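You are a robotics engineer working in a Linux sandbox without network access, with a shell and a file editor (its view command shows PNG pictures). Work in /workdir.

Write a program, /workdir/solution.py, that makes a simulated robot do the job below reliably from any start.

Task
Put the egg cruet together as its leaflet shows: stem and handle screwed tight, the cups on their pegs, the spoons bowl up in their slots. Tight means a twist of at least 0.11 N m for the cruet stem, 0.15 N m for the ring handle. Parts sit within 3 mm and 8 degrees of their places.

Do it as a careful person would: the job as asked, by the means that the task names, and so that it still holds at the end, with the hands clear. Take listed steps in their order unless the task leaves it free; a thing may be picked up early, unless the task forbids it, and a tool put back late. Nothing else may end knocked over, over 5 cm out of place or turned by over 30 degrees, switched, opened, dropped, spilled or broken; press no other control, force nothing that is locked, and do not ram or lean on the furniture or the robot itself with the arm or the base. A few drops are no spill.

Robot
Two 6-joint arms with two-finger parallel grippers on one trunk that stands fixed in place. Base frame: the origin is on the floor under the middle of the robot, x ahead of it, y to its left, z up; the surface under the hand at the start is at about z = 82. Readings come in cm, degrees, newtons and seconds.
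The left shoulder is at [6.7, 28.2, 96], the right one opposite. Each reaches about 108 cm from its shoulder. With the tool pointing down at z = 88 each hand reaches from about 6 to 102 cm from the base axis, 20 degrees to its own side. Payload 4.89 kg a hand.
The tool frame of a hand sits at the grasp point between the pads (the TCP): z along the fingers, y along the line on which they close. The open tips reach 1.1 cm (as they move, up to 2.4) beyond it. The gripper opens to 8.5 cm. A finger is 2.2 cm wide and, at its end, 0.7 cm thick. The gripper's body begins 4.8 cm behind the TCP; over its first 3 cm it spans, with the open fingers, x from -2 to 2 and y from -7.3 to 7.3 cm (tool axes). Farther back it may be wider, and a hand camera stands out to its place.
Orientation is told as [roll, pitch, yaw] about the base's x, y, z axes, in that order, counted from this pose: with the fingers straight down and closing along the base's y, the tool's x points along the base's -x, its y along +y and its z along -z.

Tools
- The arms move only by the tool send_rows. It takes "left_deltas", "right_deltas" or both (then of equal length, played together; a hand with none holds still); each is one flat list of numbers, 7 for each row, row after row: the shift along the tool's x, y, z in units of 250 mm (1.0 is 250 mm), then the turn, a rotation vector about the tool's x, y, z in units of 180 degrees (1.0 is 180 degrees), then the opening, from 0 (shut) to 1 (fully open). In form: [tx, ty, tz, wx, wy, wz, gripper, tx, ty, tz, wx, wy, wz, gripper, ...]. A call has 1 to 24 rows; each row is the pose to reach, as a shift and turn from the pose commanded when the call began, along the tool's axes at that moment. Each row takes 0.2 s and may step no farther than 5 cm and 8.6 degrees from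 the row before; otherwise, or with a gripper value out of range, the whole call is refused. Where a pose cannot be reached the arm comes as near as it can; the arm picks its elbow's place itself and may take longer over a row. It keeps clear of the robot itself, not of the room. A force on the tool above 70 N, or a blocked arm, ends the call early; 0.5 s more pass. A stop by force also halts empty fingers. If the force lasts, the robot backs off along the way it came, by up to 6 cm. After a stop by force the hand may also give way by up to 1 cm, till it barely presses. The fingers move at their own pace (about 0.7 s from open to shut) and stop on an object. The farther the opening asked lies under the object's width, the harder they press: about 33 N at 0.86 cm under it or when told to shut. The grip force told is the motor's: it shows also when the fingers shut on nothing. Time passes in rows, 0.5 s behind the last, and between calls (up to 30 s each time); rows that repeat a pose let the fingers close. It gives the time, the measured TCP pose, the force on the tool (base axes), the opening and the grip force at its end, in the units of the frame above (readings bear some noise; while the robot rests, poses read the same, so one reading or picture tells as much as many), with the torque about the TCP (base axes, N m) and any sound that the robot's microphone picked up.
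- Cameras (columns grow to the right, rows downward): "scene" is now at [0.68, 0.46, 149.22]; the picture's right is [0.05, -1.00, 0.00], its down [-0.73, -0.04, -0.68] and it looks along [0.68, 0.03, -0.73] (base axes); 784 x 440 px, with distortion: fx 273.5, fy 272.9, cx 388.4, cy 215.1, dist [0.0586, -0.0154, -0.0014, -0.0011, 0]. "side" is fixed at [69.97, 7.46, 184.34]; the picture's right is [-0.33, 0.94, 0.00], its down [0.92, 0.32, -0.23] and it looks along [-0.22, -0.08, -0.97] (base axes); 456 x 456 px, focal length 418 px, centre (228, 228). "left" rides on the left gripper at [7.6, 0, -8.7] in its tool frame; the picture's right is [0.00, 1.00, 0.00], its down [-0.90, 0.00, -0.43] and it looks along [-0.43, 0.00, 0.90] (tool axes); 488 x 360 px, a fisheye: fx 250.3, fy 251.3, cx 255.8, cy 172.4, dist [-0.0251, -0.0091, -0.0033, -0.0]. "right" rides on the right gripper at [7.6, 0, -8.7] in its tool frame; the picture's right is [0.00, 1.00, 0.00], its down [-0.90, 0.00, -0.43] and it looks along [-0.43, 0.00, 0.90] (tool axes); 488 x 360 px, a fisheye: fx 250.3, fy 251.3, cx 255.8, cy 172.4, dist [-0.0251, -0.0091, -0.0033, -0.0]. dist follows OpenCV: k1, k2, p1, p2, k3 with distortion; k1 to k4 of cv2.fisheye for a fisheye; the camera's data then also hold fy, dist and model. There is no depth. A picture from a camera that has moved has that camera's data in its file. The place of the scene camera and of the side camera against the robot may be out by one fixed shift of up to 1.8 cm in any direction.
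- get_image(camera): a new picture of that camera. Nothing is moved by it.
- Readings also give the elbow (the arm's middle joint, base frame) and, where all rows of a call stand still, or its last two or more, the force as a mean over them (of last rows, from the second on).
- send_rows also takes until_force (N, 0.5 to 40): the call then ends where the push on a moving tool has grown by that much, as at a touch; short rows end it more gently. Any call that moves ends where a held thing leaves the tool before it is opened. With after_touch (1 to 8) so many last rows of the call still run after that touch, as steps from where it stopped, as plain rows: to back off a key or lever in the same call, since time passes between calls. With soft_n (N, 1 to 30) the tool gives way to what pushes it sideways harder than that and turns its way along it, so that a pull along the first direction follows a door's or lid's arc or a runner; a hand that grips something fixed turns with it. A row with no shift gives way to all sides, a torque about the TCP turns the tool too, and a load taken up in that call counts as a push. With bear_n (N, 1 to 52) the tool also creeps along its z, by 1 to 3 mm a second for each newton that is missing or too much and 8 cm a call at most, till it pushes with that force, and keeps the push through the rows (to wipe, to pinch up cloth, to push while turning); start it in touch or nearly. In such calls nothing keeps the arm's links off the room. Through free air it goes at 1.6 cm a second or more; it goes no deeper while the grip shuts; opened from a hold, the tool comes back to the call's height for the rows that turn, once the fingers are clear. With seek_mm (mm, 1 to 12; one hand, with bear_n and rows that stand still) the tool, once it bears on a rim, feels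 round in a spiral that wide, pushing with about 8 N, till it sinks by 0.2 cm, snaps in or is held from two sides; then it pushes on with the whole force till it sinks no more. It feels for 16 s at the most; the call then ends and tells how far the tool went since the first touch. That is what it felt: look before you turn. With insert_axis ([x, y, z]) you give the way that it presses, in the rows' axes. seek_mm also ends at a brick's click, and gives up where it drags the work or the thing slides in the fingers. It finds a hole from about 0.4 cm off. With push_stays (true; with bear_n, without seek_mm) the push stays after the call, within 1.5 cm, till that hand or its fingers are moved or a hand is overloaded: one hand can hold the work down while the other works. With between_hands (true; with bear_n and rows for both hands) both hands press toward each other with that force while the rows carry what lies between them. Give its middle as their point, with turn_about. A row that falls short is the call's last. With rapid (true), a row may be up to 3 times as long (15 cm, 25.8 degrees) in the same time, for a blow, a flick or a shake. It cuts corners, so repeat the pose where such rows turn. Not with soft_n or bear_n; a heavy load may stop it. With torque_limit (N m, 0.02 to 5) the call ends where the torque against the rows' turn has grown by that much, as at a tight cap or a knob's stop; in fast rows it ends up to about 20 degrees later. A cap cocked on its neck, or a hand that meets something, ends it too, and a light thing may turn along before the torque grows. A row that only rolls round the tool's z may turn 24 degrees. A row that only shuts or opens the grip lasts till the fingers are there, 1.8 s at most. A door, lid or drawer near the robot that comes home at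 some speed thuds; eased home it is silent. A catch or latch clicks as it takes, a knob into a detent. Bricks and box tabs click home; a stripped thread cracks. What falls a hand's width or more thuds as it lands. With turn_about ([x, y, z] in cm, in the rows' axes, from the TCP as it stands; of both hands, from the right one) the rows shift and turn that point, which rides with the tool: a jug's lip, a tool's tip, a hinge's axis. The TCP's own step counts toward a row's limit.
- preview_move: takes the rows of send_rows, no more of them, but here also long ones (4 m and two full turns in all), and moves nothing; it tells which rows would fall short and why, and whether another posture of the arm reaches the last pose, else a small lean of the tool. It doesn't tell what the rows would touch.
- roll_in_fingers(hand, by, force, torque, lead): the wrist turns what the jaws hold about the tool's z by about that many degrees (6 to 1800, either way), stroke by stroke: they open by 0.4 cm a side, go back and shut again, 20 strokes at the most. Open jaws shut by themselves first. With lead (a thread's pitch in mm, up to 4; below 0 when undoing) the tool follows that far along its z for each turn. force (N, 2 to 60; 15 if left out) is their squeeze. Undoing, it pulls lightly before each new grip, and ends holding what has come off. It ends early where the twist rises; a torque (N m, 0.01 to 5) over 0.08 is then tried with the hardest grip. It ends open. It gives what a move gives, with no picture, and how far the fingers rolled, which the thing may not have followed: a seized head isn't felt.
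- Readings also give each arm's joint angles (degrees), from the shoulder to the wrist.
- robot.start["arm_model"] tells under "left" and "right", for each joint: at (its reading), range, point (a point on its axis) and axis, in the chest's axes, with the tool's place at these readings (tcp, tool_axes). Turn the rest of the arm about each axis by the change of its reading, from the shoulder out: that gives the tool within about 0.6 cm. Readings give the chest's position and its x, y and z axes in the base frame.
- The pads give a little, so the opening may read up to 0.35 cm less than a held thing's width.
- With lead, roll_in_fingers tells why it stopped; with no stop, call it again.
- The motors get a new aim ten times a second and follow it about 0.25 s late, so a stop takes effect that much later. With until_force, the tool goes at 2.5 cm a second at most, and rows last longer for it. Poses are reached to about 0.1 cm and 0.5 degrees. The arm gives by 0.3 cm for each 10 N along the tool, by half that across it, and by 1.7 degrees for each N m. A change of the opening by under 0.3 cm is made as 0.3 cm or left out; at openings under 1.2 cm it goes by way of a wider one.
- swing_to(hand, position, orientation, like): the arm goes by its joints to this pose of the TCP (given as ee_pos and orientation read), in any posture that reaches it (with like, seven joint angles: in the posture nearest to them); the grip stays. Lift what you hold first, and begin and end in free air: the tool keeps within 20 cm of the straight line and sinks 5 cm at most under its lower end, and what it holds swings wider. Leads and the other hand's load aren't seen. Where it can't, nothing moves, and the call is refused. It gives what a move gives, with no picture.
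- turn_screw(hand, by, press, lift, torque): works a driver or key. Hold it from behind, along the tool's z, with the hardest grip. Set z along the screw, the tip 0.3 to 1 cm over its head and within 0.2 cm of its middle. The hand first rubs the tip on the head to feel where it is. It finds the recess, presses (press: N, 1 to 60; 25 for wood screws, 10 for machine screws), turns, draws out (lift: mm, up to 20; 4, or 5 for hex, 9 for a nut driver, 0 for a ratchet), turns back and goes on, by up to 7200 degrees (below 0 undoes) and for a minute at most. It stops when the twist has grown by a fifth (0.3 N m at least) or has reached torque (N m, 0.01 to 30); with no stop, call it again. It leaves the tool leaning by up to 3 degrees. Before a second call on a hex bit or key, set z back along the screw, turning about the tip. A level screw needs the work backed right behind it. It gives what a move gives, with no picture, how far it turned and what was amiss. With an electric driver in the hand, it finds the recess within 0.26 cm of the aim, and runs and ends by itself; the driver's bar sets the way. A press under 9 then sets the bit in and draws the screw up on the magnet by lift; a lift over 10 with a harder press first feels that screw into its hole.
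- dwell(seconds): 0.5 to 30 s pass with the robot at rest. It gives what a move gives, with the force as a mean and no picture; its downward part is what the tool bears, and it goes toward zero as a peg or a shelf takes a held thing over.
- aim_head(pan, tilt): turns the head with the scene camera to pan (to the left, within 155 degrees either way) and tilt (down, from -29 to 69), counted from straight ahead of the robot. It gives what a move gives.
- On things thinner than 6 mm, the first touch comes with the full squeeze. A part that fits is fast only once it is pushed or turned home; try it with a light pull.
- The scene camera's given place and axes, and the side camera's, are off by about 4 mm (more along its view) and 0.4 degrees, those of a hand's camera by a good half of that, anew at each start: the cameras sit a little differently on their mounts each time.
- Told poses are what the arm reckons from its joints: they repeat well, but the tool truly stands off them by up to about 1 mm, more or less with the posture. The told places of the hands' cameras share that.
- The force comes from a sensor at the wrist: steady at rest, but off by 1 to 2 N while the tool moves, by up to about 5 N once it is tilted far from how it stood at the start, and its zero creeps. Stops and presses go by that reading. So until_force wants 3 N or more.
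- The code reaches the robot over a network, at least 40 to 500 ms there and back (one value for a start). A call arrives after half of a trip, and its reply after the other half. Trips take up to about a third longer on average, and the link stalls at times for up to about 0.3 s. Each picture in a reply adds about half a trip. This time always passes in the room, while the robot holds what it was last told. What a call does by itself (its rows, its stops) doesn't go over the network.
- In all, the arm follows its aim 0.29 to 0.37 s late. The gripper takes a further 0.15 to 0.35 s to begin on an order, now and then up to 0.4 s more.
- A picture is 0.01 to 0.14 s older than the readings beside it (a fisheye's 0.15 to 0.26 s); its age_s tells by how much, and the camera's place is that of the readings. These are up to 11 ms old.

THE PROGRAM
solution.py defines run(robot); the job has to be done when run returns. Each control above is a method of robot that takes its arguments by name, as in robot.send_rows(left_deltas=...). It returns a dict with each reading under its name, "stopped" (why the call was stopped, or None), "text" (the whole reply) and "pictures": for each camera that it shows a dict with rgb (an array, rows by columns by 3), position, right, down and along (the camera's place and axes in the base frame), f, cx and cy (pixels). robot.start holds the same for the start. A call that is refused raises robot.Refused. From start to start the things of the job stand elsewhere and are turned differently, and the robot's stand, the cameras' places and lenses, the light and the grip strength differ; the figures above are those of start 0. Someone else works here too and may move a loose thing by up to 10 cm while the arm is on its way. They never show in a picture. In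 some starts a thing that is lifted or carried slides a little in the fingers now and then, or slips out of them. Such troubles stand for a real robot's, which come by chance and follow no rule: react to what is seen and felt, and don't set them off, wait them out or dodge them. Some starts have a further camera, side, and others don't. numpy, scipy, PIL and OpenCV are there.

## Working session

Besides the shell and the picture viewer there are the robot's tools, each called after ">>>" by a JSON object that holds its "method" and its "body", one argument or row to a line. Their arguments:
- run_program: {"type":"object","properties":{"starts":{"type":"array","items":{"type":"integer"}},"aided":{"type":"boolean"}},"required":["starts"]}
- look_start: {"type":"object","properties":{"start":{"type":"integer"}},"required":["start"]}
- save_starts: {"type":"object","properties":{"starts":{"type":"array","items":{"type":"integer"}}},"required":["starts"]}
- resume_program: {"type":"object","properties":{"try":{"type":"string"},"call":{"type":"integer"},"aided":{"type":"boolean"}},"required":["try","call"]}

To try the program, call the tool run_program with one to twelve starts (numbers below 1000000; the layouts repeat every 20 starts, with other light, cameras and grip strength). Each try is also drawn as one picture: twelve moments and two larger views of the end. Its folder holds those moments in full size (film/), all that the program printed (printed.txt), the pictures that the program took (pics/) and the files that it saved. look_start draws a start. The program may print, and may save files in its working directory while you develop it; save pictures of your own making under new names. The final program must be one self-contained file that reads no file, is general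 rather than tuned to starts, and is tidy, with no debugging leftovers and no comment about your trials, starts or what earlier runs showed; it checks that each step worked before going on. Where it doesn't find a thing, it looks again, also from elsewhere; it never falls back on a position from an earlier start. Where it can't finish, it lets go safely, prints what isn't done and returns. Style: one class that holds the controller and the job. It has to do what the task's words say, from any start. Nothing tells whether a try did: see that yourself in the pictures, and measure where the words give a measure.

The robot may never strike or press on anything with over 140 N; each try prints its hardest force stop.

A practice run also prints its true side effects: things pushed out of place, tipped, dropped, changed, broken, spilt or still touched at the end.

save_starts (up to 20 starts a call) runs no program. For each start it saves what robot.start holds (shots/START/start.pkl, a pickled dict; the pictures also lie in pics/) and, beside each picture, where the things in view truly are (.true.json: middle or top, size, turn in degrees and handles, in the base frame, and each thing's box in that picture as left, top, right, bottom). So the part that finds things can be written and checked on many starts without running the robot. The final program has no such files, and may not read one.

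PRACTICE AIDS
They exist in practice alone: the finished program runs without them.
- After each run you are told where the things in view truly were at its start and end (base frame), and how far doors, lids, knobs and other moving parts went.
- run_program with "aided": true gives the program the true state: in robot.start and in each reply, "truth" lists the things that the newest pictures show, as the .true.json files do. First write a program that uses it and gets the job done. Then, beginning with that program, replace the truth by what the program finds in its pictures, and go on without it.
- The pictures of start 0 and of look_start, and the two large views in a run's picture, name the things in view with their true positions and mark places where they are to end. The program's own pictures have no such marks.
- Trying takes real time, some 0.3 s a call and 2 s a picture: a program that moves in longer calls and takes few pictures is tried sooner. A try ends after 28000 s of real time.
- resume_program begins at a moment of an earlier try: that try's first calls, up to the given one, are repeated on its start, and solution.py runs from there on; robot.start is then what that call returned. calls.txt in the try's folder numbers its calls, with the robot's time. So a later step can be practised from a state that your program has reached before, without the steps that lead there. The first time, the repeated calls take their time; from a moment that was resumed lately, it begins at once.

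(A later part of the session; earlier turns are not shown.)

>>> {"method": "run_program", "body": {
  "starts": [200,201,202,203,204,205,206,207,208,209,210,211]
}}

```text
start 200: the program ran to its end; ended at 1096 s after 454 calls; force stops 0; side effects: none; picture: runs/025_start200/film.png
truly, at the start (base frame, cm): plated egg cup middle [66.6, -19.1, 85.6], turned -89.0 degrees; plated egg cup middle [66.7, -26.7, 85.6], turned -89.0 degrees; plated egg cup middle [63.1, -40.5, 84.6], turned -68.0 degrees; plated egg cup middle [60.6, -19.2, 85.6], turned -89.0 degrees; plated egg cup middle [66.3, -32.8, 85.6], turned 174.0 degrees; plated egg cup middle [60.8, -34.4, 85.6], turned -89.0 degrees; slotted spoon plate middle [54.9, 15.3, 83.7], turned -84.0 degrees; gilt collar middle [57.9, 33.5, 83.6], turned 67.0 degrees; egg spoon middle [61.8, 34.3, 88.6], turned -84.0 degrees; egg spoon middle [62.2, 30.3, 88.6], turned -84.0 degrees; egg spoon middle [62.6, 26.4, 88.6], turned -84.0 degrees; egg spoon middle [63.0, 22.4, 88.6], turned -84.0 degrees; egg spoon middle [63.4, 18.4, 88.6], turned -84.0 degrees; egg spoon middle [63.8, 14.4, 88.6], turned -84.0 degrees; cruet stem middle [52.2, 34.4, 88.6], turned -84.0 degrees; ring handle middle [58.4, 24.6, 83.6], turned -85.0 degrees
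truly, at the end (base frame, cm): plated egg cup middle [55.6, 1.1, 86.0], turned -103.0 degrees; plated egg cup middle [61.5, -9.1, 86.0], turned -163.0 degrees; plated egg cup middle [67.3, 1.2, 86.0], turned -55.0 degrees; plated egg cup middle [55.6, -5.7, 86.0], turned -63.0 degrees; plated egg cup middle [67.4, -5.7, 86.0], turned 175.0 degrees; plated egg cup middle [61.4, 4.4, 86.0], turned -14.0 degrees; slotted spoon plate middle [61.5, -2.3, 92.9], turned -90.0 degrees; gilt collar middle [61.4, -2.2, 94.4], turned 54.0 degrees; egg spoon middle [65.3, -2.3, 91.0], turned 89.0 degrees; egg spoon middle [63.4, -5.7, 91.0], turned 30.0 degrees; egg spoon middle [63.4, 1.1, 91.0], turned 150.0 degrees; egg spoon middle [59.5, -5.6, 91.0], turned -31.0 degrees; egg spoon middle [57.6, -2.3, 91.0], turned -91.0 degrees; egg spoon middle [59.6, 1.1, 91.0], turned -151.0 degrees; cruet stem middle [61.5, -2.3, 90.4], turned -113.0 degrees; ring handle middle [61.5, -2.3, 98.0], turned 128.0 degrees
The cruet is put together.

start 201: the program ran to its end; ended at 993 s after 479 calls; force stops 0; side effects: none; picture: runs/025_start201/film.png
truly, at the start (base frame, cm): plated egg cup middle [71.9, -38.7, 85.6], turned 90.0 degrees; plated egg cup middle [69.5, -45.7, 85.6], turned -91.0 degrees; plated egg cup middle [68.6, -59.6, 84.6], turned 158.0 degrees; plated egg cup middle [56.3, -42.3, 83.9], turned -96.0 degrees; plated egg cup middle [61.4, -59.7, 84.6], turned 118.0 degrees; plated egg cup middle [57.2, -49.3, 83.9], turned 93.0 degrees; slotted spoon plate middle [57.1, -2.6, 83.7], turned -81.0 degrees; gilt collar middle [63.0, 14.3, 83.6], turned 90.0 degrees; egg spoon middle [68.8, 15.4, 88.6], turned -94.0 degrees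; egg spoon middle [68.5, 11.4, 88.6], turned -94.0 degrees; egg spoon middle [68.2, 7.4, 88.6], turned -94.0 degrees; egg spoon middle [67.9, 3.4, 88.6], turned -94.0 degrees; egg spoon middle [67.7, -0.6, 88.6], turned -94.0 degrees; egg spoon middle [67.4, -4.5, 88.6], turned -94.0 degrees; cruet stem middle [59.3, 17.1, 88.6], turned -94.0 degrees; ring handle middle [60.3, 10.2, 83.6], turned -17.0 degrees
truly, at the end (base frame, cm): plated egg cup middle [59.4, -24.3, 86.0], turned 59.0 degrees; plated egg cup middle [59.6, -17.6, 86.0], turned -120.0 degrees; plated egg cup middle [65.1, -27.9, 86.0], turned 126.0 degrees; plated egg cup middle [71.1, -24.8, 86.0], turned 172.0 degrees; plated egg cup middle [65.6, -14.3, 86.0], turned -171.0 degrees; plated egg cup middle [71.4, -17.9, 86.0], turned -6.0 degrees; slotted spoon plate middle [65.3, -21.2, 92.9], turned -152.0 degrees; gilt collar middle [65.4, -21.2, 94.4], turned 86.0 degrees; egg spoon middle [69.2, -21.3, 91.0], turned 89.0 degrees; egg spoon middle [67.3, -17.9, 91.0], turned 149.0 degrees; egg spoon middle [67.1, -24.5, 91.0], turned 28.0 degrees; egg spoon middle [63.5, -17.9, 91.0], turned -151.0 degrees; egg spoon middle [63.3, -24.4, 91.0], turned -32.0 degrees; egg spoon middle [61.4, -21.1, 91.0], turned -92.0 degrees; cruet stem middle [65.3, -21.1, 90.4], turned -125.0 degrees; ring handle middle [65.3, -21.1, 98.0], turned -9.0 degrees
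The cruet is put together.

start 202: the program ran to its end; ended at 1122 s after 575 calls; force stops 0; side effects: none; picture: runs/025_start202/film.png
truly, at the start (base frame, cm): plated egg cup middle [73.7, -29.7, 85.6], turned -86.0 degrees; plated egg cup middle [74.3, -37.3, 85.6], turned -86.0 degrees; plated egg cup middle [68.4, -52.2, 84.6], turned -164.0 degrees; plated egg cup middle [67.8, -30.2, 85.6], turned -86.0 degrees; plated egg cup middle [67.5, -38.1, 85.6], turned 87.0 degrees; plated egg cup middle [62.5, -47.6, 83.9], turned -56.0 degrees; slotted spoon plate middle [61.7, 3.5, 83.7], turned 177.0 degrees; gilt collar middle [59.8, 18.9, 83.6], turned 143.0 degrees; egg spoon middle [66.5, 23.7, 88.6], turned -82.0 degrees; egg spoon middle [67.1, 19.7, 88.6], turned -82.0 degrees; egg spoon middle [67.6, 15.8, 88.6], turned -82.0 degrees; egg spoon middle [68.1, 11.8, 88.6], turned -82.0 degrees; egg spoon middle [68.7, 7.8, 88.6], turned -82.0 degrees; egg spoon middle [69.2, 3.9, 88.6], turned -82.0 degrees; cruet stem middle [57.0, 23.4, 88.6], turned -82.0 degrees; ring handle middle [58.4, 13.0, 85.8], turned -82.0 degrees
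truly, at the end (base frame, cm): plated egg cup middle [62.1, -17.0, 86.0], turned -78.0 degrees; plated egg cup middle [68.2, -20.0, 86.0], turned -127.0 degrees; plated egg cup middle [73.8, -16.2, 86.0], turned -141.0 degrees; plated egg cup middle [61.7, -10.2, 86.0], turned -81.0 degrees; plated egg cup middle [67.3, -6.4, 86.0], turned 151.0 degrees; plated egg cup middle [73.4, -9.4, 86.0], turned -70.0 degrees; slotted spoon plate middle [67.7, -13.2, 92.9], turned 154.0 degrees; gilt collar middle [67.7, -13.3, 94.4], turned 161.0 degrees; egg spoon middle [71.6, -13.0, 91.0], turned 94.0 degrees; egg spoon middle [69.9, -16.4, 91.0], turned 35.0 degrees; egg spoon middle [69.4, -9.8, 91.0], turned 146.0 degrees; egg spoon middle [65.5, -10.0, 91.0], turned -146.0 degrees; egg spoon middle [66.0, -16.7, 91.0], turned -26.0 degrees; egg spoon middle [63.9, -13.5, 91.0], turned -86.0 degrees; cruet stem middle [67.8, -13.2, 90.4], turned -108.0 degrees; ring handle middle [67.8, -13.2, 98.0], turned -77.0 degrees
Setback: the spoon does not go onto its seat
The cruet is put together.

start 203: the program ran to its end; ended at 1115 s after 504 calls; force stops 0; side effects: none; picture: runs/025_start203/film.png
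truly, at the start (base frame, cm): plated egg cup middle [70.0, -44.9, 83.9], turned -71.0 degrees; plated egg cup middle [64.2, -50.6, 85.6], turned -94.0 degrees; plated egg cup middle [58.0, -56.9, 85.6], turned -60.0 degrees; plated egg cup middle [53.2, -44.2, 83.9], turned -76.0 degrees; plated egg cup middle [58.3, -50.2, 85.6], turned -94.0 degrees; plated egg cup middle [56.0, -64.7, 84.6], turned 158.0 degrees; slotted spoon plate middle [57.0, -8.4, 83.7], turned -153.0 degrees; gilt collar middle [63.1, 1.1, 83.6], turned -121.0 degrees; egg spoon middle [69.9, 9.3, 88.6], turned -96.0 degrees; egg spoon middle [69.4, 5.3, 88.6], turned -96.0 degrees; egg spoon middle [69.0, 1.4, 88.6], turned -96.0 degrees; egg spoon middle [68.5, -2.6, 88.6], turned -96.0 degrees; egg spoon middle [68.1, -6.6, 88.6], turned -96.0 degrees; egg spoon middle [67.7, -10.6, 88.6], turned -96.0 degrees; cruet stem middle [60.5, 11.3, 88.6], turned -96.0 degrees; ring handle middle [61.0, 5.3, 83.6], turned 5.0 degrees
truly, at the end (base frame, cm): plated egg cup middle [68.7, -24.2, 86.0], turned -40.0 degrees; plated egg cup middle [57.0, -23.0, 86.0], turned -128.0 degrees; plated egg cup middle [61.7, -33.8, 86.0], turned -82.0 degrees; plated egg cup middle [68.0, -31.1, 86.0], turned -83.0 degrees; plated egg cup middle [56.3, -29.7, 86.0], turned -54.0 degrees; plated egg cup middle [63.3, -20.3, 86.0], turned -118.0 degrees; slotted spoon plate middle [62.5, -27.0, 92.9], turned -156.0 degrees; gilt collar middle [62.4, -27.0, 94.4], turned -82.0 degrees; egg spoon middle [66.4, -27.5, 91.0], turned 83.0 degrees; egg spoon middle [64.8, -23.9, 91.0], turned 144.0 degrees; egg spoon middle [64.1, -30.5, 91.0], turned 23.0 degrees; egg spoon middle [60.9, -23.5, 91.0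], turned -156.0 degrees; egg spoon middle [60.3, -30.1, 91.0], turned -36.0 degrees; egg spoon middle [58.8, -26.6, 91.0], turned -97.0 degrees; cruet stem middle [62.5, -27.0, 90.4], turned -118.0 degrees; ring handle middle [62.5, -27.0, 98.0], turned 79.0 degrees
The cruet is put together.

start 204: the program ran to its end; ended at 973 s after 474 calls; force stops 0; side effects: none; picture: runs/025_start204/film.png
truly, at the start (base frame, cm): plated egg cup middle [67.9, -28.3, 85.6], turned -97.0 degrees; plated egg cup middle [59.6, -41.6, 85.6], turned 20.0 degrees; plated egg cup middle [66.1, -43.4, 85.6], turned -97.0 degrees; plated egg cup middle [62.0, -27.6, 85.6], turned -97.0 degrees; plated egg cup middle [63.8, -35.3, 85.6], turned -156.0 degrees; plated egg cup middle [64.6, -48.9, 84.6], turned 85.0 degrees; slotted spoon plate middle [59.7, 11.3, 83.7], turned 155.0 degrees; gilt collar middle [68.6, 14.7, 83.6], turned -5.0 degrees; egg spoon middle [72.6, 25.4, 88.6], turned -97.0 degrees; egg spoon middle [72.1, 21.4, 88.6], turned -97.0 degrees; egg spoon middle [71.6, 17.5, 88.6], turned -97.0 degrees; egg spoon middle [71.1, 13.5, 88.6], turned -97.0 degrees; egg spoon middle [70.7, 9.5, 88.6], turned -97.0 degrees; egg spoon middle [70.2, 5.6, 88.6], turned -97.0 degrees; cruet stem middle [63.3, 27.5, 88.6], turned -97.0 degrees; ring handle middle [68.7, 26.5, 83.6], turned 15.0 degrees
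truly, at the end (base frame, cm): plated egg cup middle [64.4, -17.7, 86.0], turned -149.0 degrees; plated egg cup middle [59.7, -6.9, 86.0], turned -16.0 degrees; plated egg cup middle [66.0, -4.2, 86.0], turned -89.0 degrees; plated egg cup middle [58.9, -13.6, 86.0], turned -73.0 degrees; plated egg cup middle [70.6, -15.1, 86.0], turned 152.0 degrees; plated egg cup middle [71.4, -8.3, 86.0], turned 98.0 degrees; slotted spoon plate middle [65.2, -10.9, 92.9], turned 144.0 degrees; gilt collar middle [65.1, -10.9, 94.4], turned 8.0 degrees; egg spoon middle [69.0, -11.4, 91.0], turned 83.0 degrees; egg spoon middle [66.8, -14.5, 91.0], turned 23.0 degrees; egg spoon middle [67.5, -7.8, 91.0], turned 143.0 degrees; egg spoon middle [63.6, -7.4, 91.0], turned -157.0 degrees; egg spoon middle [62.9, -13.9, 91.0], turned -37.0 degrees; egg spoon middle [61.4, -10.4, 91.0], turned -97.0 degrees; cruet stem middle [65.2, -11.0, 90.4], turned -133.0 degrees; ring handle middle [65.2, -11.0, 98.0], turned -150.0 degrees
Setback: stopped in row 4 (left hand): the held thing left the tool; the commanded pose is now the measured one
The cruet is put together.

start 205: the program ran to its end; ended at 1138 s after 547 calls; force stops 0; side effects: none; picture: runs/025_start205/film.png
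truly, at the start (base frame, cm): plated egg cup middle [65.0, -24.5, 85.6], turned -83.0 degrees; plated egg cup middle [65.9, -32.1, 85.6], turned -83.0 degrees; plated egg cup middle [66.9, -39.6, 85.6], turned -83.0 degrees; plated egg cup middle [59.0, -25.3, 85.6], turned -83.0 degrees; plated egg cup middle [60.0, -32.8, 85.6], turned -83.0 degrees; plated egg cup middle [60.9, -40.4, 85.6], turned -83.0 degrees; slotted spoon plate middle [54.0, 11.4, 83.7], turned -87.0 degrees; gilt collar middle [58.8, 23.9, 83.6], turned -113.0 degrees; egg spoon middle [61.9, 30.0, 88.6], turned -87.0 degrees; egg spoon middle [62.1, 26.1, 88.6], turned -87.0 degrees; egg spoon middle [62.3, 22.1, 88.6], turned -87.0 degrees; egg spoon middle [62.5, 18.1, 88.6], turned -87.0 degrees; egg spoon middle [62.7, 14.1, 88.6], turned -87.0 degrees; egg spoon middle [62.9, 10.1, 88.6], turned -87.0 degrees; cruet stem middle [52.3, 30.6, 88.6], turned -87.0 degrees; ring handle middle [50.9, 22.0, 83.8], turned 60.0 degrees
truly, at the end (base frame, cm): plated egg cup middle [55.1, -10.8, 86.0], turned -35.0 degrees; plated egg cup middle [54.8, -4.0, 86.0], turned -95.0 degrees; plated egg cup middle [66.8, -10.2, 86.0], turned -68.0 degrees; plated egg cup middle [61.2, -13.8, 86.0], turned -95.0 degrees; plated egg cup middle [60.5, -0.3, 86.0], turned -6.0 degrees; plated egg cup middle [66.5, -3.4, 86.0], turned -68.0 degrees; slotted spoon plate middle [60.8, -7.1, 92.9], turned -87.0 degrees; gilt collar middle [60.7, -7.1, 94.4], turned -65.0 degrees; egg spoon middle [64.7, -7.0, 91.0], turned 92.0 degrees; egg spoon middle [62.9, -10.3, 91.0], turned 32.0 degrees; egg spoon middle [62.7, -3.7, 91.0], turned 152.0 degrees; egg spoon middle [58.8, -3.8, 91.0], turned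 -148.0 degrees; egg spoon middle [59.1, -10.4, 91.0], turned -28.0 degrees; egg spoon middle [57.0, -7.2, 91.0], turned -88.0 degrees; cruet stem middle [60.8, -7.0, 90.4], turned -114.0 degrees; ring handle middle [60.8, -7.0, 98.0], turned -2.0 degrees
The cruet is put together.

start 206: the program ran to its end; ended at 6079 s after 2364 calls; force stops 0; side effects: none; picture: runs/025_start206/film.png
truly, at the start (base frame, cm): plated egg cup middle [69.3, -24.0, 85.6], turned -89.0 degrees; plated egg cup middle [64.6, -46.0, 84.6], turned -171.0 degrees; plated egg cup middle [69.4, -39.2, 85.6], turned -89.0 degrees; plated egg cup middle [63.3, -24.1, 85.6], turned -89.0 degrees; plated egg cup middle [61.5, -29.9, 85.6], turned -178.0 degrees; plated egg cup middle [57.0, -43.2, 83.9], turned 105.0 degrees; slotted spoon plate middle [55.3, 12.1, 83.7], turned 30.0 degrees; gilt collar middle [56.5, 25.6, 83.6], turned -89.0 degrees; egg spoon middle [67.0, 29.9, 88.6], turned -89.0 degrees; egg spoon middle [67.0, 25.9, 88.6], turned -89.0 degrees; egg spoon middle [67.0, 21.9, 88.6], turned -89.0 degrees; egg spoon middle [67.1, 17.9, 88.6], turned -89.0 degrees; egg spoon middle [67.1, 13.9, 88.6], turned -89.0 degrees; egg spoon middle [67.1, 9.9, 88.6], turned -89.0 degrees; cruet stem middle [57.4, 30.8, 88.6], turned -89.0 degrees; ring handle middle [62.8, 24.3, 83.6], turned -55.0 degrees
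truly, at the end (base frame, cm): plated egg cup middle [58.5, -10.7, 86.0], turned -75.0 degrees; plated egg cup middle [64.5, -0.5, 86.0], turned -109.0 degrees; plated egg cup middle [70.3, -10.8, 86.0], turned -74.0 degrees; plated egg cup middle [64.3, -14.1, 86.0], turned 180.0 degrees; plated egg cup middle [58.5, -3.9, 86.0], turned 135.0 degrees; plated egg cup middle [70.3, -4.0, 86.0], turned 61.0 degrees; slotted spoon plate middle [64.4, -7.4, 92.9], turned -31.0 degrees; gilt collar middle [64.4, -7.4, 94.4], turned -75.0 degrees; egg spoon middle [66.4, -10.7, 91.0], turned 29.0 degrees; egg spoon middle [69.0, -15.5, 83.5], turned -175.0 degrees; egg spoon middle [66.4, -4.0, 91.0], turned 149.0 degrees; egg spoon middle [62.6, -4.0, 91.0], turned -152.0 degrees; egg spoon middle [62.4, -10.6, 91.0], turned -31.0 degrees; egg spoon middle [60.5, -7.3, 91.0], turned -91.0 degrees; cruet stem middle [64.4, -7.4, 90.4], turned -120.0 degrees; ring handle middle [64.4, -7.4, 98.0], turned 37.0 degrees
Setback: no way to take the spoon
Setback: no way to take the spoon
Setback: no way to take the spoon
Setback: no way to take the spoon
Setback: no way to take the spoon
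Setback: the spoon is not where it was
Setback: no way to take the spoon
Setback: no way to take the spoon
Setback: no way to take the spoon
Setback: the spoon is not where it was
Setback: no way to take the spoon
Setback: the spoon is not where it was
Not done: spoon.

start 207: the program ran to its end; ended at 1072 s after 499 calls; force stops 0; side effects: none; picture: runs/025_start207/film.png
truly, at the start (base frame, cm): plated egg cup middle [82.5, -25.0, 85.6], turned -89.0 degrees; plated egg cup middle [81.8, -46.6, 84.6], turned 10.0 degrees; plated egg cup middle [82.8, -40.2, 85.6], turned -89.0 degrees; plated egg cup middle [75.1, -26.9, 85.6], turned 175.0 degrees; plated egg cup middle [80.6, -34.0, 85.6], turned -3.0 degrees; plated egg cup middle [69.3, -41.2, 83.9], turned 120.0 degrees; slotted spoon plate middle [70.4, 9.1, 83.7], turned -85.0 degrees; gilt collar middle [72.7, 19.9, 83.6], turned -60.0 degrees; egg spoon middle [77.7, 28.0, 88.6], turned -85.0 degrees; egg spoon middle [78.0, 24.0, 88.6], turned -85.0 degrees; egg spoon middle [78.4, 20.0, 88.6], turned -85.0 degrees; egg spoon middle [78.7, 16.0, 88.6], turned -85.0 degrees; egg spoon middle [79.0, 12.0, 88.6], turned -85.0 degrees; egg spoon middle [79.4, 8.0, 88.6], turned -85.0 degrees; cruet stem middle [68.2, 28.2, 88.6], turned -85.0 degrees; ring handle middle [72.2, 23.9, 83.6], turned -4.0 degrees
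truly, at the end (base frame, cm): plated egg cup middle [71.5, -11.9, 86.0], turned -89.0 degrees; plated egg cup middle [83.2, -11.5, 86.0], turned 34.0 degrees; plated egg cup middle [77.0, -1.5, 86.0], turned -71.0 degrees; plated egg cup middle [77.5, -15.1, 86.0], turned 134.0 degrees; plated egg cup middle [71.2, -5.1, 86.0], turned -15.0 degrees; plated egg cup middle [82.9, -4.6, 86.0], turned 89.0 degrees; slotted spoon plate middle [77.3, -8.3, 92.9], turned -148.0 degrees; gilt collar middle [77.2, -8.2, 94.4], turned -43.0 degrees; egg spoon middle [75.2, -5.0, 91.0], turned -148.0 degrees; egg spoon middle [79.3, -11.6, 91.0], turned 32.0 degrees; egg spoon middle [75.5, -11.6, 91.0], turned -28.0 degrees; egg spoon middle [79.1, -4.8, 91.0], turned 152.0 degrees; egg spoon middle [81.1, -8.1, 91.0], turned 92.0 degrees; egg spoon middle [73.4, -8.4, 91.0], turned -88.0 degrees; cruet stem middle [77.2, -8.3, 90.4], turned -113.0 degrees; ring handle middle [77.2, -8.3, 98.0], turned 180.0 degrees
The cruet is put together.

start 208: the program ran to its end; ended at 950 s after 458 calls; force stops 0; side effects: none; picture: runs/025_start208/film.png
truly, at the start (base frame, cm): plated egg cup middle [65.9, -26.2, 85.6], turned -88.0 degrees; plated egg cup middle [66.2, -33.8, 85.6], turned -88.0 degrees; plated egg cup middle [63.7, -47.6, 83.9], turned -178.0 degrees; plated egg cup middle [59.9, -26.4, 85.6], turned -88.0 degrees; plated egg cup middle [60.1, -47.4, 84.6], turned -164.0 degrees; plated egg cup middle [60.5, -41.6, 85.6], turned -88.0 degrees; slotted spoon plate middle [53.3, 9.4, 83.7], turned -88.0 degrees; gilt collar middle [53.3, 24.4, 83.6], turned 77.0 degrees; egg spoon middle [61.4, 27.9, 88.6], turned -88.0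 degrees; egg spoon middle [61.5, 23.9, 88.6], turned -88.0 degrees; egg spoon middle [61.7, 20.0, 88.6], turned -88.0 degrees; egg spoon middle [61.9, 16.0, 88.6], turned -88.0 degrees; egg spoon middle [62.0, 12.0, 88.6], turned -88.0 degrees; egg spoon middle [62.2, 8.0, 88.6], turned -88.0 degrees; cruet stem middle [51.8, 28.5, 88.6], turned -88.0 degrees; ring handle middle [52.0, 19.8, 83.8], turned -1.0 degrees
truly, at the end (base frame, cm): plated egg cup middle [54.6, -13.1, 86.0], turned -71.0 degrees; plated egg cup middle [54.4, -6.4, 86.0], turned -131.0 degrees; plated egg cup middle [66.1, -5.9, 86.0], turned -71.0 degrees; plated egg cup middle [60.7, -16.3, 86.0], turned -128.0 degrees; plated egg cup middle [66.4, -12.7, 86.0], turned -164.0 degrees; plated egg cup middle [60.1, -2.7, 86.0], turned 19.0 degrees; slotted spoon plate middle [60.4, -9.5, 92.9], turned -88.0 degrees; gilt collar middle [60.4, -9.6, 94.4], turned 19.0 degrees; egg spoon middle [64.3, -9.4, 91.0], turned 92.0 degrees; egg spoon middle [62.5, -12.7, 91.0], turned 32.0 degrees; egg spoon middle [62.3, -6.1, 91.0], turned 152.0 degrees; egg spoon middle [58.4, -6.3, 91.0], turned -149.0 degrees; egg spoon middle [58.6, -12.8, 91.0], turned -28.0 degrees; egg spoon middle [56.6, -9.5, 91.0], turned -88.0 degrees; cruet stem middle [60.4, -9.5, 90.4], turned -116.0 degrees; ring handle middle [60.4, -9.5, 98.0], turned 38.0 degrees
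The cruet is put together.

start 209: the program ran to its end; ended at 1052 s after 486 calls; force stops 0; side effects: none; picture: runs/025_start209/film.png
truly, at the start (base frame, cm): plated egg cup middle [71.3, -21.7, 85.6], turned -83.0 degrees; plated egg cup middle [72.2, -29.3, 85.6], turned -83.0 degrees; plated egg cup middle [60.5, -31.2, 83.9], turned 96.0 degrees; plated egg cup middle [65.4, -22.4, 85.6], turned -83.0 degrees; plated egg cup middle [70.0, -44.2, 84.6], turned -45.0 degrees; plated egg cup middle [71.4, -36.5, 85.6], turned -10.0 degrees; slotted spoon plate middle [56.7, 12.5, 83.7], turned -83.0 degrees; gilt collar middle [59.3, 24.5, 83.6], turned -70.0 degrees; egg spoon middle [63.3, 31.6, 88.6], turned -83.0 degrees; egg spoon middle [63.7, 27.6, 88.6], turned -83.0 degrees; egg spoon middle [64.2, 23.7, 88.6], turned -83.0 degrees; egg spoon middle [64.7, 19.7, 88.6], turned -83.0 degrees; egg spoon middle [65.1, 15.7, 88.6], turned -83.0 degrees; egg spoon middle [65.6, 11.8, 88.6], turned -83.0 degrees; cruet stem middle [53.7, 31.5, 88.6], turned -83.0 degrees; ring handle middle [54.9, 21.1, 85.8], turned -83.0 degrees
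truly, at the end (base frame, cm): plated egg cup middle [59.1, -9.5, 86.0], turned -49.0 degrees; plated egg cup middle [58.3, -2.7, 86.0], turned -151.0 degrees; plated egg cup middle [70.1, -1.4, 86.0], turned 57.0 degrees; plated egg cup middle [65.3, -12.3, 86.0], turned -121.0 degrees; plated egg cup middle [70.9, -8.2, 86.0], turned -24.0 degrees; plated egg cup middle [63.9, 1.3, 86.0], turned 42.0 degrees; slotted spoon plate middle [64.6, -5.4, 92.9], turned -84.0 degrees; gilt collar middle [64.6, -5.5, 94.4], turned -65.0 degrees; egg spoon middle [66.9, -8.5, 91.0], turned 36.0 degrees; egg spoon middle [68.5, -5.0, 91.0], turned 96.0 degrees; egg spoon middle [66.1, -2.0, 91.0], turned 156.0 degrees; egg spoon middle [62.3, -2.3, 91.0], turned -144.0 degrees; egg spoon middle [62.9, -8.9, 91.0], turned -25.0 degrees; egg spoon middle [60.7, -5.8, 91.0], turned -84.0 degrees; cruet stem middle [64.6, -5.5, 90.4], turned -107.0 degrees; ring handle middle [64.6, -5.5, 98.0], turned -135.0 degrees
Setback: the collar is not where it was
The cruet is put together.

start 210: the program ran to its end; ended at 933 s after 446 calls; force stops 0; side effects: none; picture: runs/025_start210/film.png
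truly, at the start (base frame, cm): plated egg cup middle [65.6, -36.4, 85.6], turned -91.0 degrees; plated egg cup middle [65.5, -42.7, 85.6], turned -6.0 degrees; plated egg cup middle [65.3, -51.6, 85.6], turned -91.0 degrees; plated egg cup middle [59.6, -36.3, 85.6], turned -91.0 degrees; plated egg cup middle [55.8, -57.9, 84.6], turned -106.0 degrees; plated egg cup middle [52.0, -44.3, 83.9], turned 81.0 degrees; slotted spoon plate middle [53.1, -0.6, 83.7], turned -94.0 degrees; gilt collar middle [59.5, 10.2, 83.6], turned -127.0 degrees; egg spoon middle [63.2, 16.9, 88.6], turned -94.0 degrees; egg spoon middle [62.9, 12.9, 88.6], turned -94.0 degrees; egg spoon middle [62.6, 8.9, 88.6], turned -94.0 degrees; egg spoon middle [62.4, 4.9, 88.6], turned -94.0 degrees; egg spoon middle [62.1, 0.9, 88.6], turned -94.0 degrees; egg spoon middle [61.8, -3.0, 88.6], turned -94.0 degrees; cruet stem middle [53.8, 18.6, 88.6], turned -94.0 degrees; ring handle middle [53.1, 8.1, 85.8], turned -94.0 degrees
truly, at the end (base frame, cm): plated egg cup middle [61.0, -26.2, 86.0], turned -119.0 degrees; plated egg cup middle [55.2, -15.9, 86.0], turned -43.0 degrees; plated egg cup middle [61.2, -12.6, 86.0], turned -29.0 degrees; plated egg cup middle [55.1, -22.7, 86.0], turned -61.0 degrees; plated egg cup middle [67.0, -22.8, 86.0], turned -74.0 degrees; plated egg cup middle [67.0, -16.0, 86.0], turned 51.0 degrees; slotted spoon plate middle [61.0, -19.4, 92.9], turned -151.0 degrees; gilt collar middle [61.0, -19.4, 94.4], turned -113.0 degrees; egg spoon middle [64.9, -19.5, 91.0], turned 89.0 degrees; egg spoon middle [63.0, -16.0, 91.0], turned 149.0 degrees; egg spoon middle [62.9, -22.7, 91.0], turned 29.0 degrees; egg spoon middle [59.2, -16.1, 91.0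], turned -151.0 degrees; egg spoon middle [59.0, -22.7, 91.0], turned -31.0 degrees; egg spoon middle [57.1, -19.3, 91.0], turned -91.0 degrees; cruet stem middle [61.1, -19.4, 90.4], turned -124.0 degrees; ring handle middle [61.1, -19.4, 98.0], turned -93.0 degrees
Setback: the cup is not where it was
The cruet is put together.

start 211: the program ran to its end; ended at 1044 s after 513 calls; force stops 0; side effects: none; picture: runs/025_start211/film.png
truly, at the start (base frame, cm): plated egg cup middle [72.6, -24.3, 84.8], turned -31.0 degrees; plated egg cup middle [67.3, -31.5, 85.6], turned -87.0 degrees; plated egg cup middle [68.2, -37.5, 85.6], turned -174.0 degrees; plated egg cup middle [55.6, -24.6, 83.9], turned -89.0 degrees; plated egg cup middle [60.7, -45.8, 84.6], turned -2.0 degrees; plated egg cup middle [68.3, -45.4, 84.6], turned -159.0 degrees; slotted spoon plate middle [52.3, 11.0, 83.7], turned -87.0 degrees; gilt collar middle [57.3, 26.7, 83.6], turned 47.0 degrees; egg spoon middle [60.2, 29.6, 88.6], turned -87.0 degrees; egg spoon middle [60.4, 25.7, 88.6], turned -87.0 degrees; egg spoon middle [60.6, 21.7, 88.6], turned -87.0 degrees; egg spoon middle [60.8, 17.7, 88.6], turned -87.0 degrees; egg spoon middle [61.0, 13.7, 88.6], turned -87.0 degrees; egg spoon middle [61.2, 9.7, 88.6], turned -87.0 degrees; cruet stem middle [50.6, 30.2, 88.6], turned -87.0 degrees; ring handle middle [51.2, 19.7, 85.8], turned -87.0 degrees
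truly, at the end (base frame, cm): plated egg cup middle [67.0, -3.6, 86.0], turned -4.0 degrees; plated egg cup middle [55.6, -11.0, 86.0], turned -39.0 degrees; plated egg cup middle [61.8, -14.1, 86.0], turned 144.0 degrees; plated egg cup middle [67.4, -10.4, 86.0], turned -80.0 degrees; plated egg cup middle [61.0, -0.5, 86.0], turned 61.0 degrees; plated egg cup middle [55.3, -4.2, 86.0], turned 159.0 degrees; slotted spoon plate middle [61.4, -7.3, 92.9], turned -27.0 degrees; gilt collar middle [61.3, -7.3, 94.4], turned 95.0 degrees; egg spoon middle [65.2, -7.1, 91.0], turned 93.0 degrees; egg spoon middle [63.2, -3.9, 91.0], turned 152.0 degrees; egg spoon middle [63.5, -10.5, 91.0], turned 33.0 degrees; egg spoon middle [59.2, -4.0, 91.0], turned -147.0 degrees; egg spoon middle [59.6, -10.6, 91.0], turned -28.0 degrees; egg spoon middle [57.5, -7.4, 91.0], turned -88.0 degrees; cruet stem middle [61.3, -7.3, 90.4], turned -115.0 degrees; ring handle middle [61.3, -7.3, 98.0], turned -93.0 degrees
The cruet is put together.
```

```bash
cd /workdir/runs/025_start206; ls | head; ls pics | wc -l; ls pics | sed -n '1,6p'; sed -n '400,520p' calls.txt | cut -c1-170
```

```text
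calls.txt
film
film.png
pics
printed.txt
solution.py
1976
000_left.json
000_left.png
000_right.json
000_right.png
000_scene.json
000_scene.png
400 887.3 s send_rows
401 889.2 s send_rows
402 891.1 s send_rows
403 893.1 s send_rows
404 898.6 s send_rows
405 900.1 s send_rows
406 901.6 s send_rows
407 902.0 s get_image
408 906.2 s send_rows
409 906.5 s get_image
410 909.9 s send_rows
411 910.3 s get_image
412 913.2 s send_rows
413 914.7 s send_rows
414 917.2 s send_rows
415 921.8 s send_rows
416 922.1 s get_image
417 924.0 s send_rows
418 929.5 s send_rows
419 931.1 s send_rows
420 932.6 s send_rows
421 932.9 s get_image
422 937.2 s send_rows
423 941.0 s send_rows
424 941.4 s get_image
425 944.7 s send_rows
426 945.0 s get_image
427 947.9 s send_rows
428 949.4 s send_rows
429 952.0 s send_rows
430 956.0 s send_rows
431 956.4 s get_image
432 958.4 s send_rows
433 964.0 s send_rows
434 965.5 s send_rows
435 967.1 s send_rows
436 967.4 s get_image
437 970.1 s send_rows
438 970.4 s get_image
439 973.8 s send_rows
440 974.1 s get_image
441 976.9 s send_rows
442 978.5 s send_rows
443 981.0 s send_rows
444 986.0 s send_rows
445 986.3 s get_image
446 988.1 s send_rows
447 990.0 s send_rows
448 991.9 s send_rows
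449 993.2 s send_rows
450 993.5 s get_image
451 995.2 s send_rows
452 997.1 s send_rows
453 999.1 s send_rows
454 1001.0 s send_rows
455 1002.9 s send_rows
456 1004.2 s send_rows
457 1004.6 s get_image
458 1006.3 s send_rows
459 1008.2 s send_rows
460 1010.2 s send_rows
461 1012.3 s send_rows
462 1013.7 s send_rows
463 1014.1 s get_image
464 1015.9 s send_rows
465 1018.0 s send_rows
466 1019.3 s send_rows
467 1019.6 s get_image
468 1021.3 s send_rows
469 1023.2 s send_rows
470 1025.3 s send_rows
471 1026.6 s send_rows
472 1026.9 s get_image
473 1028.6 s send_rows
474 1034.4 s send_rows
475 1036.0 s send_rows
476 1037.5 s send_rows
477 1037.8 s get_image
478 1040.7 s send_rows
479 1041.0 s get_image
480 1044.3 s send_rows
481 1044.6 s get_image
482 1047.5 s send_rows
483 1049.0 s send_rows
484 1051.5 s send_rows
485 1057.4 s send_rows
486 1057.7 s get_image
487 1059.8 s send_rows
488 1061.8 s send_rows
489 1063.1 s send_rows
490 1063.3 s get_image
491 1065.1 s send_rows
492 1067.0 s send_rows
493 1069.0 s send_rows
494 1071.0 s send_rows
495 1072.3 s send_rows
496 1072.6 s get_image
497 1074.3 s send_rows
498 1076.1 s send_rows
499 1077.5 s send_rows
500 1077.8 s get_image
501 1079.5 s send_rows
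502 1081.4 s send_rows
503 1083.3 s send_rows
504 1085.3 s send_rows
505 1086.7 s send_rows
506 1087.0 s get_image
507 1088.7 s send_rows
508 1090.7 s send_rows
509 1092.5 s send_rows
510 1094.4 s send_rows
511 1095.7 s send_rows
512 1096.0 s get_image
513 1097.5 s send_rows
514 1099.6 s send_rows
515 1100.9 s send_rows
516 1101.2 s get_image
517 1103.0 s send_rows
518 1104.9 s send_rows
519 1107.0 s send_rows
520 1108.7 s send_rows
```

View /workdir/runs/025_start206/film.png

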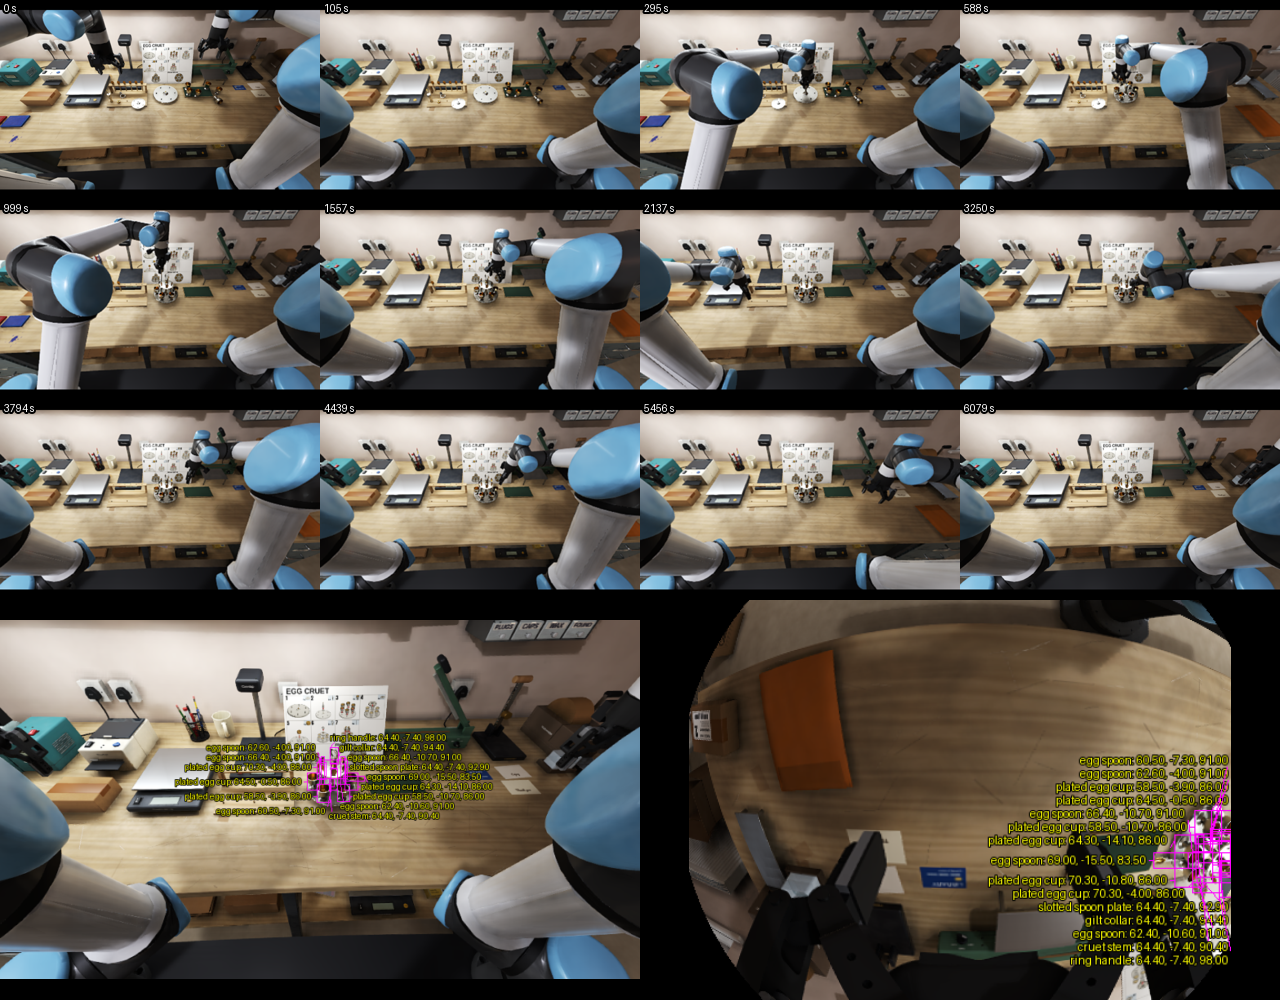

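```bash
cd /workdir/runs/025_start206; sed -n '521,580p' calls.txt | grep -n image | tr '\n' ';'; ls pics | grep png | sort -n | sed -n '95,140p' | tr '\n' ' '; cat pics/100_*.json; grep -c image <(head -445 calls.txt)
```

```text
2:522 1110.3 s get_image;7:527 1117.5 s get_image;13:533 1126.7 s get_image;20:540 1137.7 s get_image;26:546 1146.7 s get_image;31:551 1153.9 s get_image;39:559 1170.4 s get_image;42:562 1180.8 s get_image;44:564 1184.4 s get_image;46:566 1188.3 s get_image;48:568 1192.9 s get_image;50:570 1196.1 s get_image;52:572 1199.5 s get_image;54:574 1205.3 s get_image;56:576 1209.0 s get_image;58:578 1212.2 s get_image;60:580 1224.7 s get_image;454_right.png 456_right.png 458_right.png 463_right.png 468_right.png 471_left.png 473_left.png 479_left.png 484_left.png 486_left.png 488_left.png 493_left.png 498_left.png 506_left.png 512_left.png 516_left.png 521_left.png 526_left.png 528_left.png 530_left.png 536_left.png 540_left.png 546_left.png 550_left.png 556_left.png 562_left.png 566_left.png 572_left.png 578_left.png 584_left.png 591_left.png 597_left.png 602_left.png 610_left.png 614_right.png 616_right.png 618_right.png 620_right.png 622_right.png 624_right.png 626_right.png 628_right.png 630_right.png 632_right.png 634_right.png 636_right.png 102cat: 'pics/100_*.json': No such file or directory
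```

```bash
cd /workdir/runs/025_start206; cat pics/536_left.json; python3 - <<'E'
import cv2,numpy as np
ns=[488,516,526,536,540,546,550,556,562,566,572,578,584,591,597,602,610,616,618,620]
ims=[]
import glob
for n in ns:
    im=cv2.imread(glob.glob(f'pics/{n}_*.png')[0]); im=cv2.resize(im[90:290,176:336],None,fx=2,fy=2,interpolation=cv2.INTER_CUBIC)
    cv2.putText(im,str(n),(3,16),0,.6,(255,0,255),2); ims.append(im)
cv2.imwrite('/workdir/v/a.png',np.vstack([np.hstack(ims[i:i+5]) for i in range(0,20,5)]))
E
```

```text
{"position": [70.08, -17.99, 113.2], "right": [-0.8772, -0.4801, -0.0002], "down": [-0.4335, 0.792, 0.4298], "along": [-0.2062, 0.3772, -0.9029], "f": 250.3, "cx": 255.8, "cy": 172.4, "fy": 251.3, "dist": [-0.0251, -0.0091, -0.0033, -0.0], "model": "fisheye", "age_s": 0.217}
```

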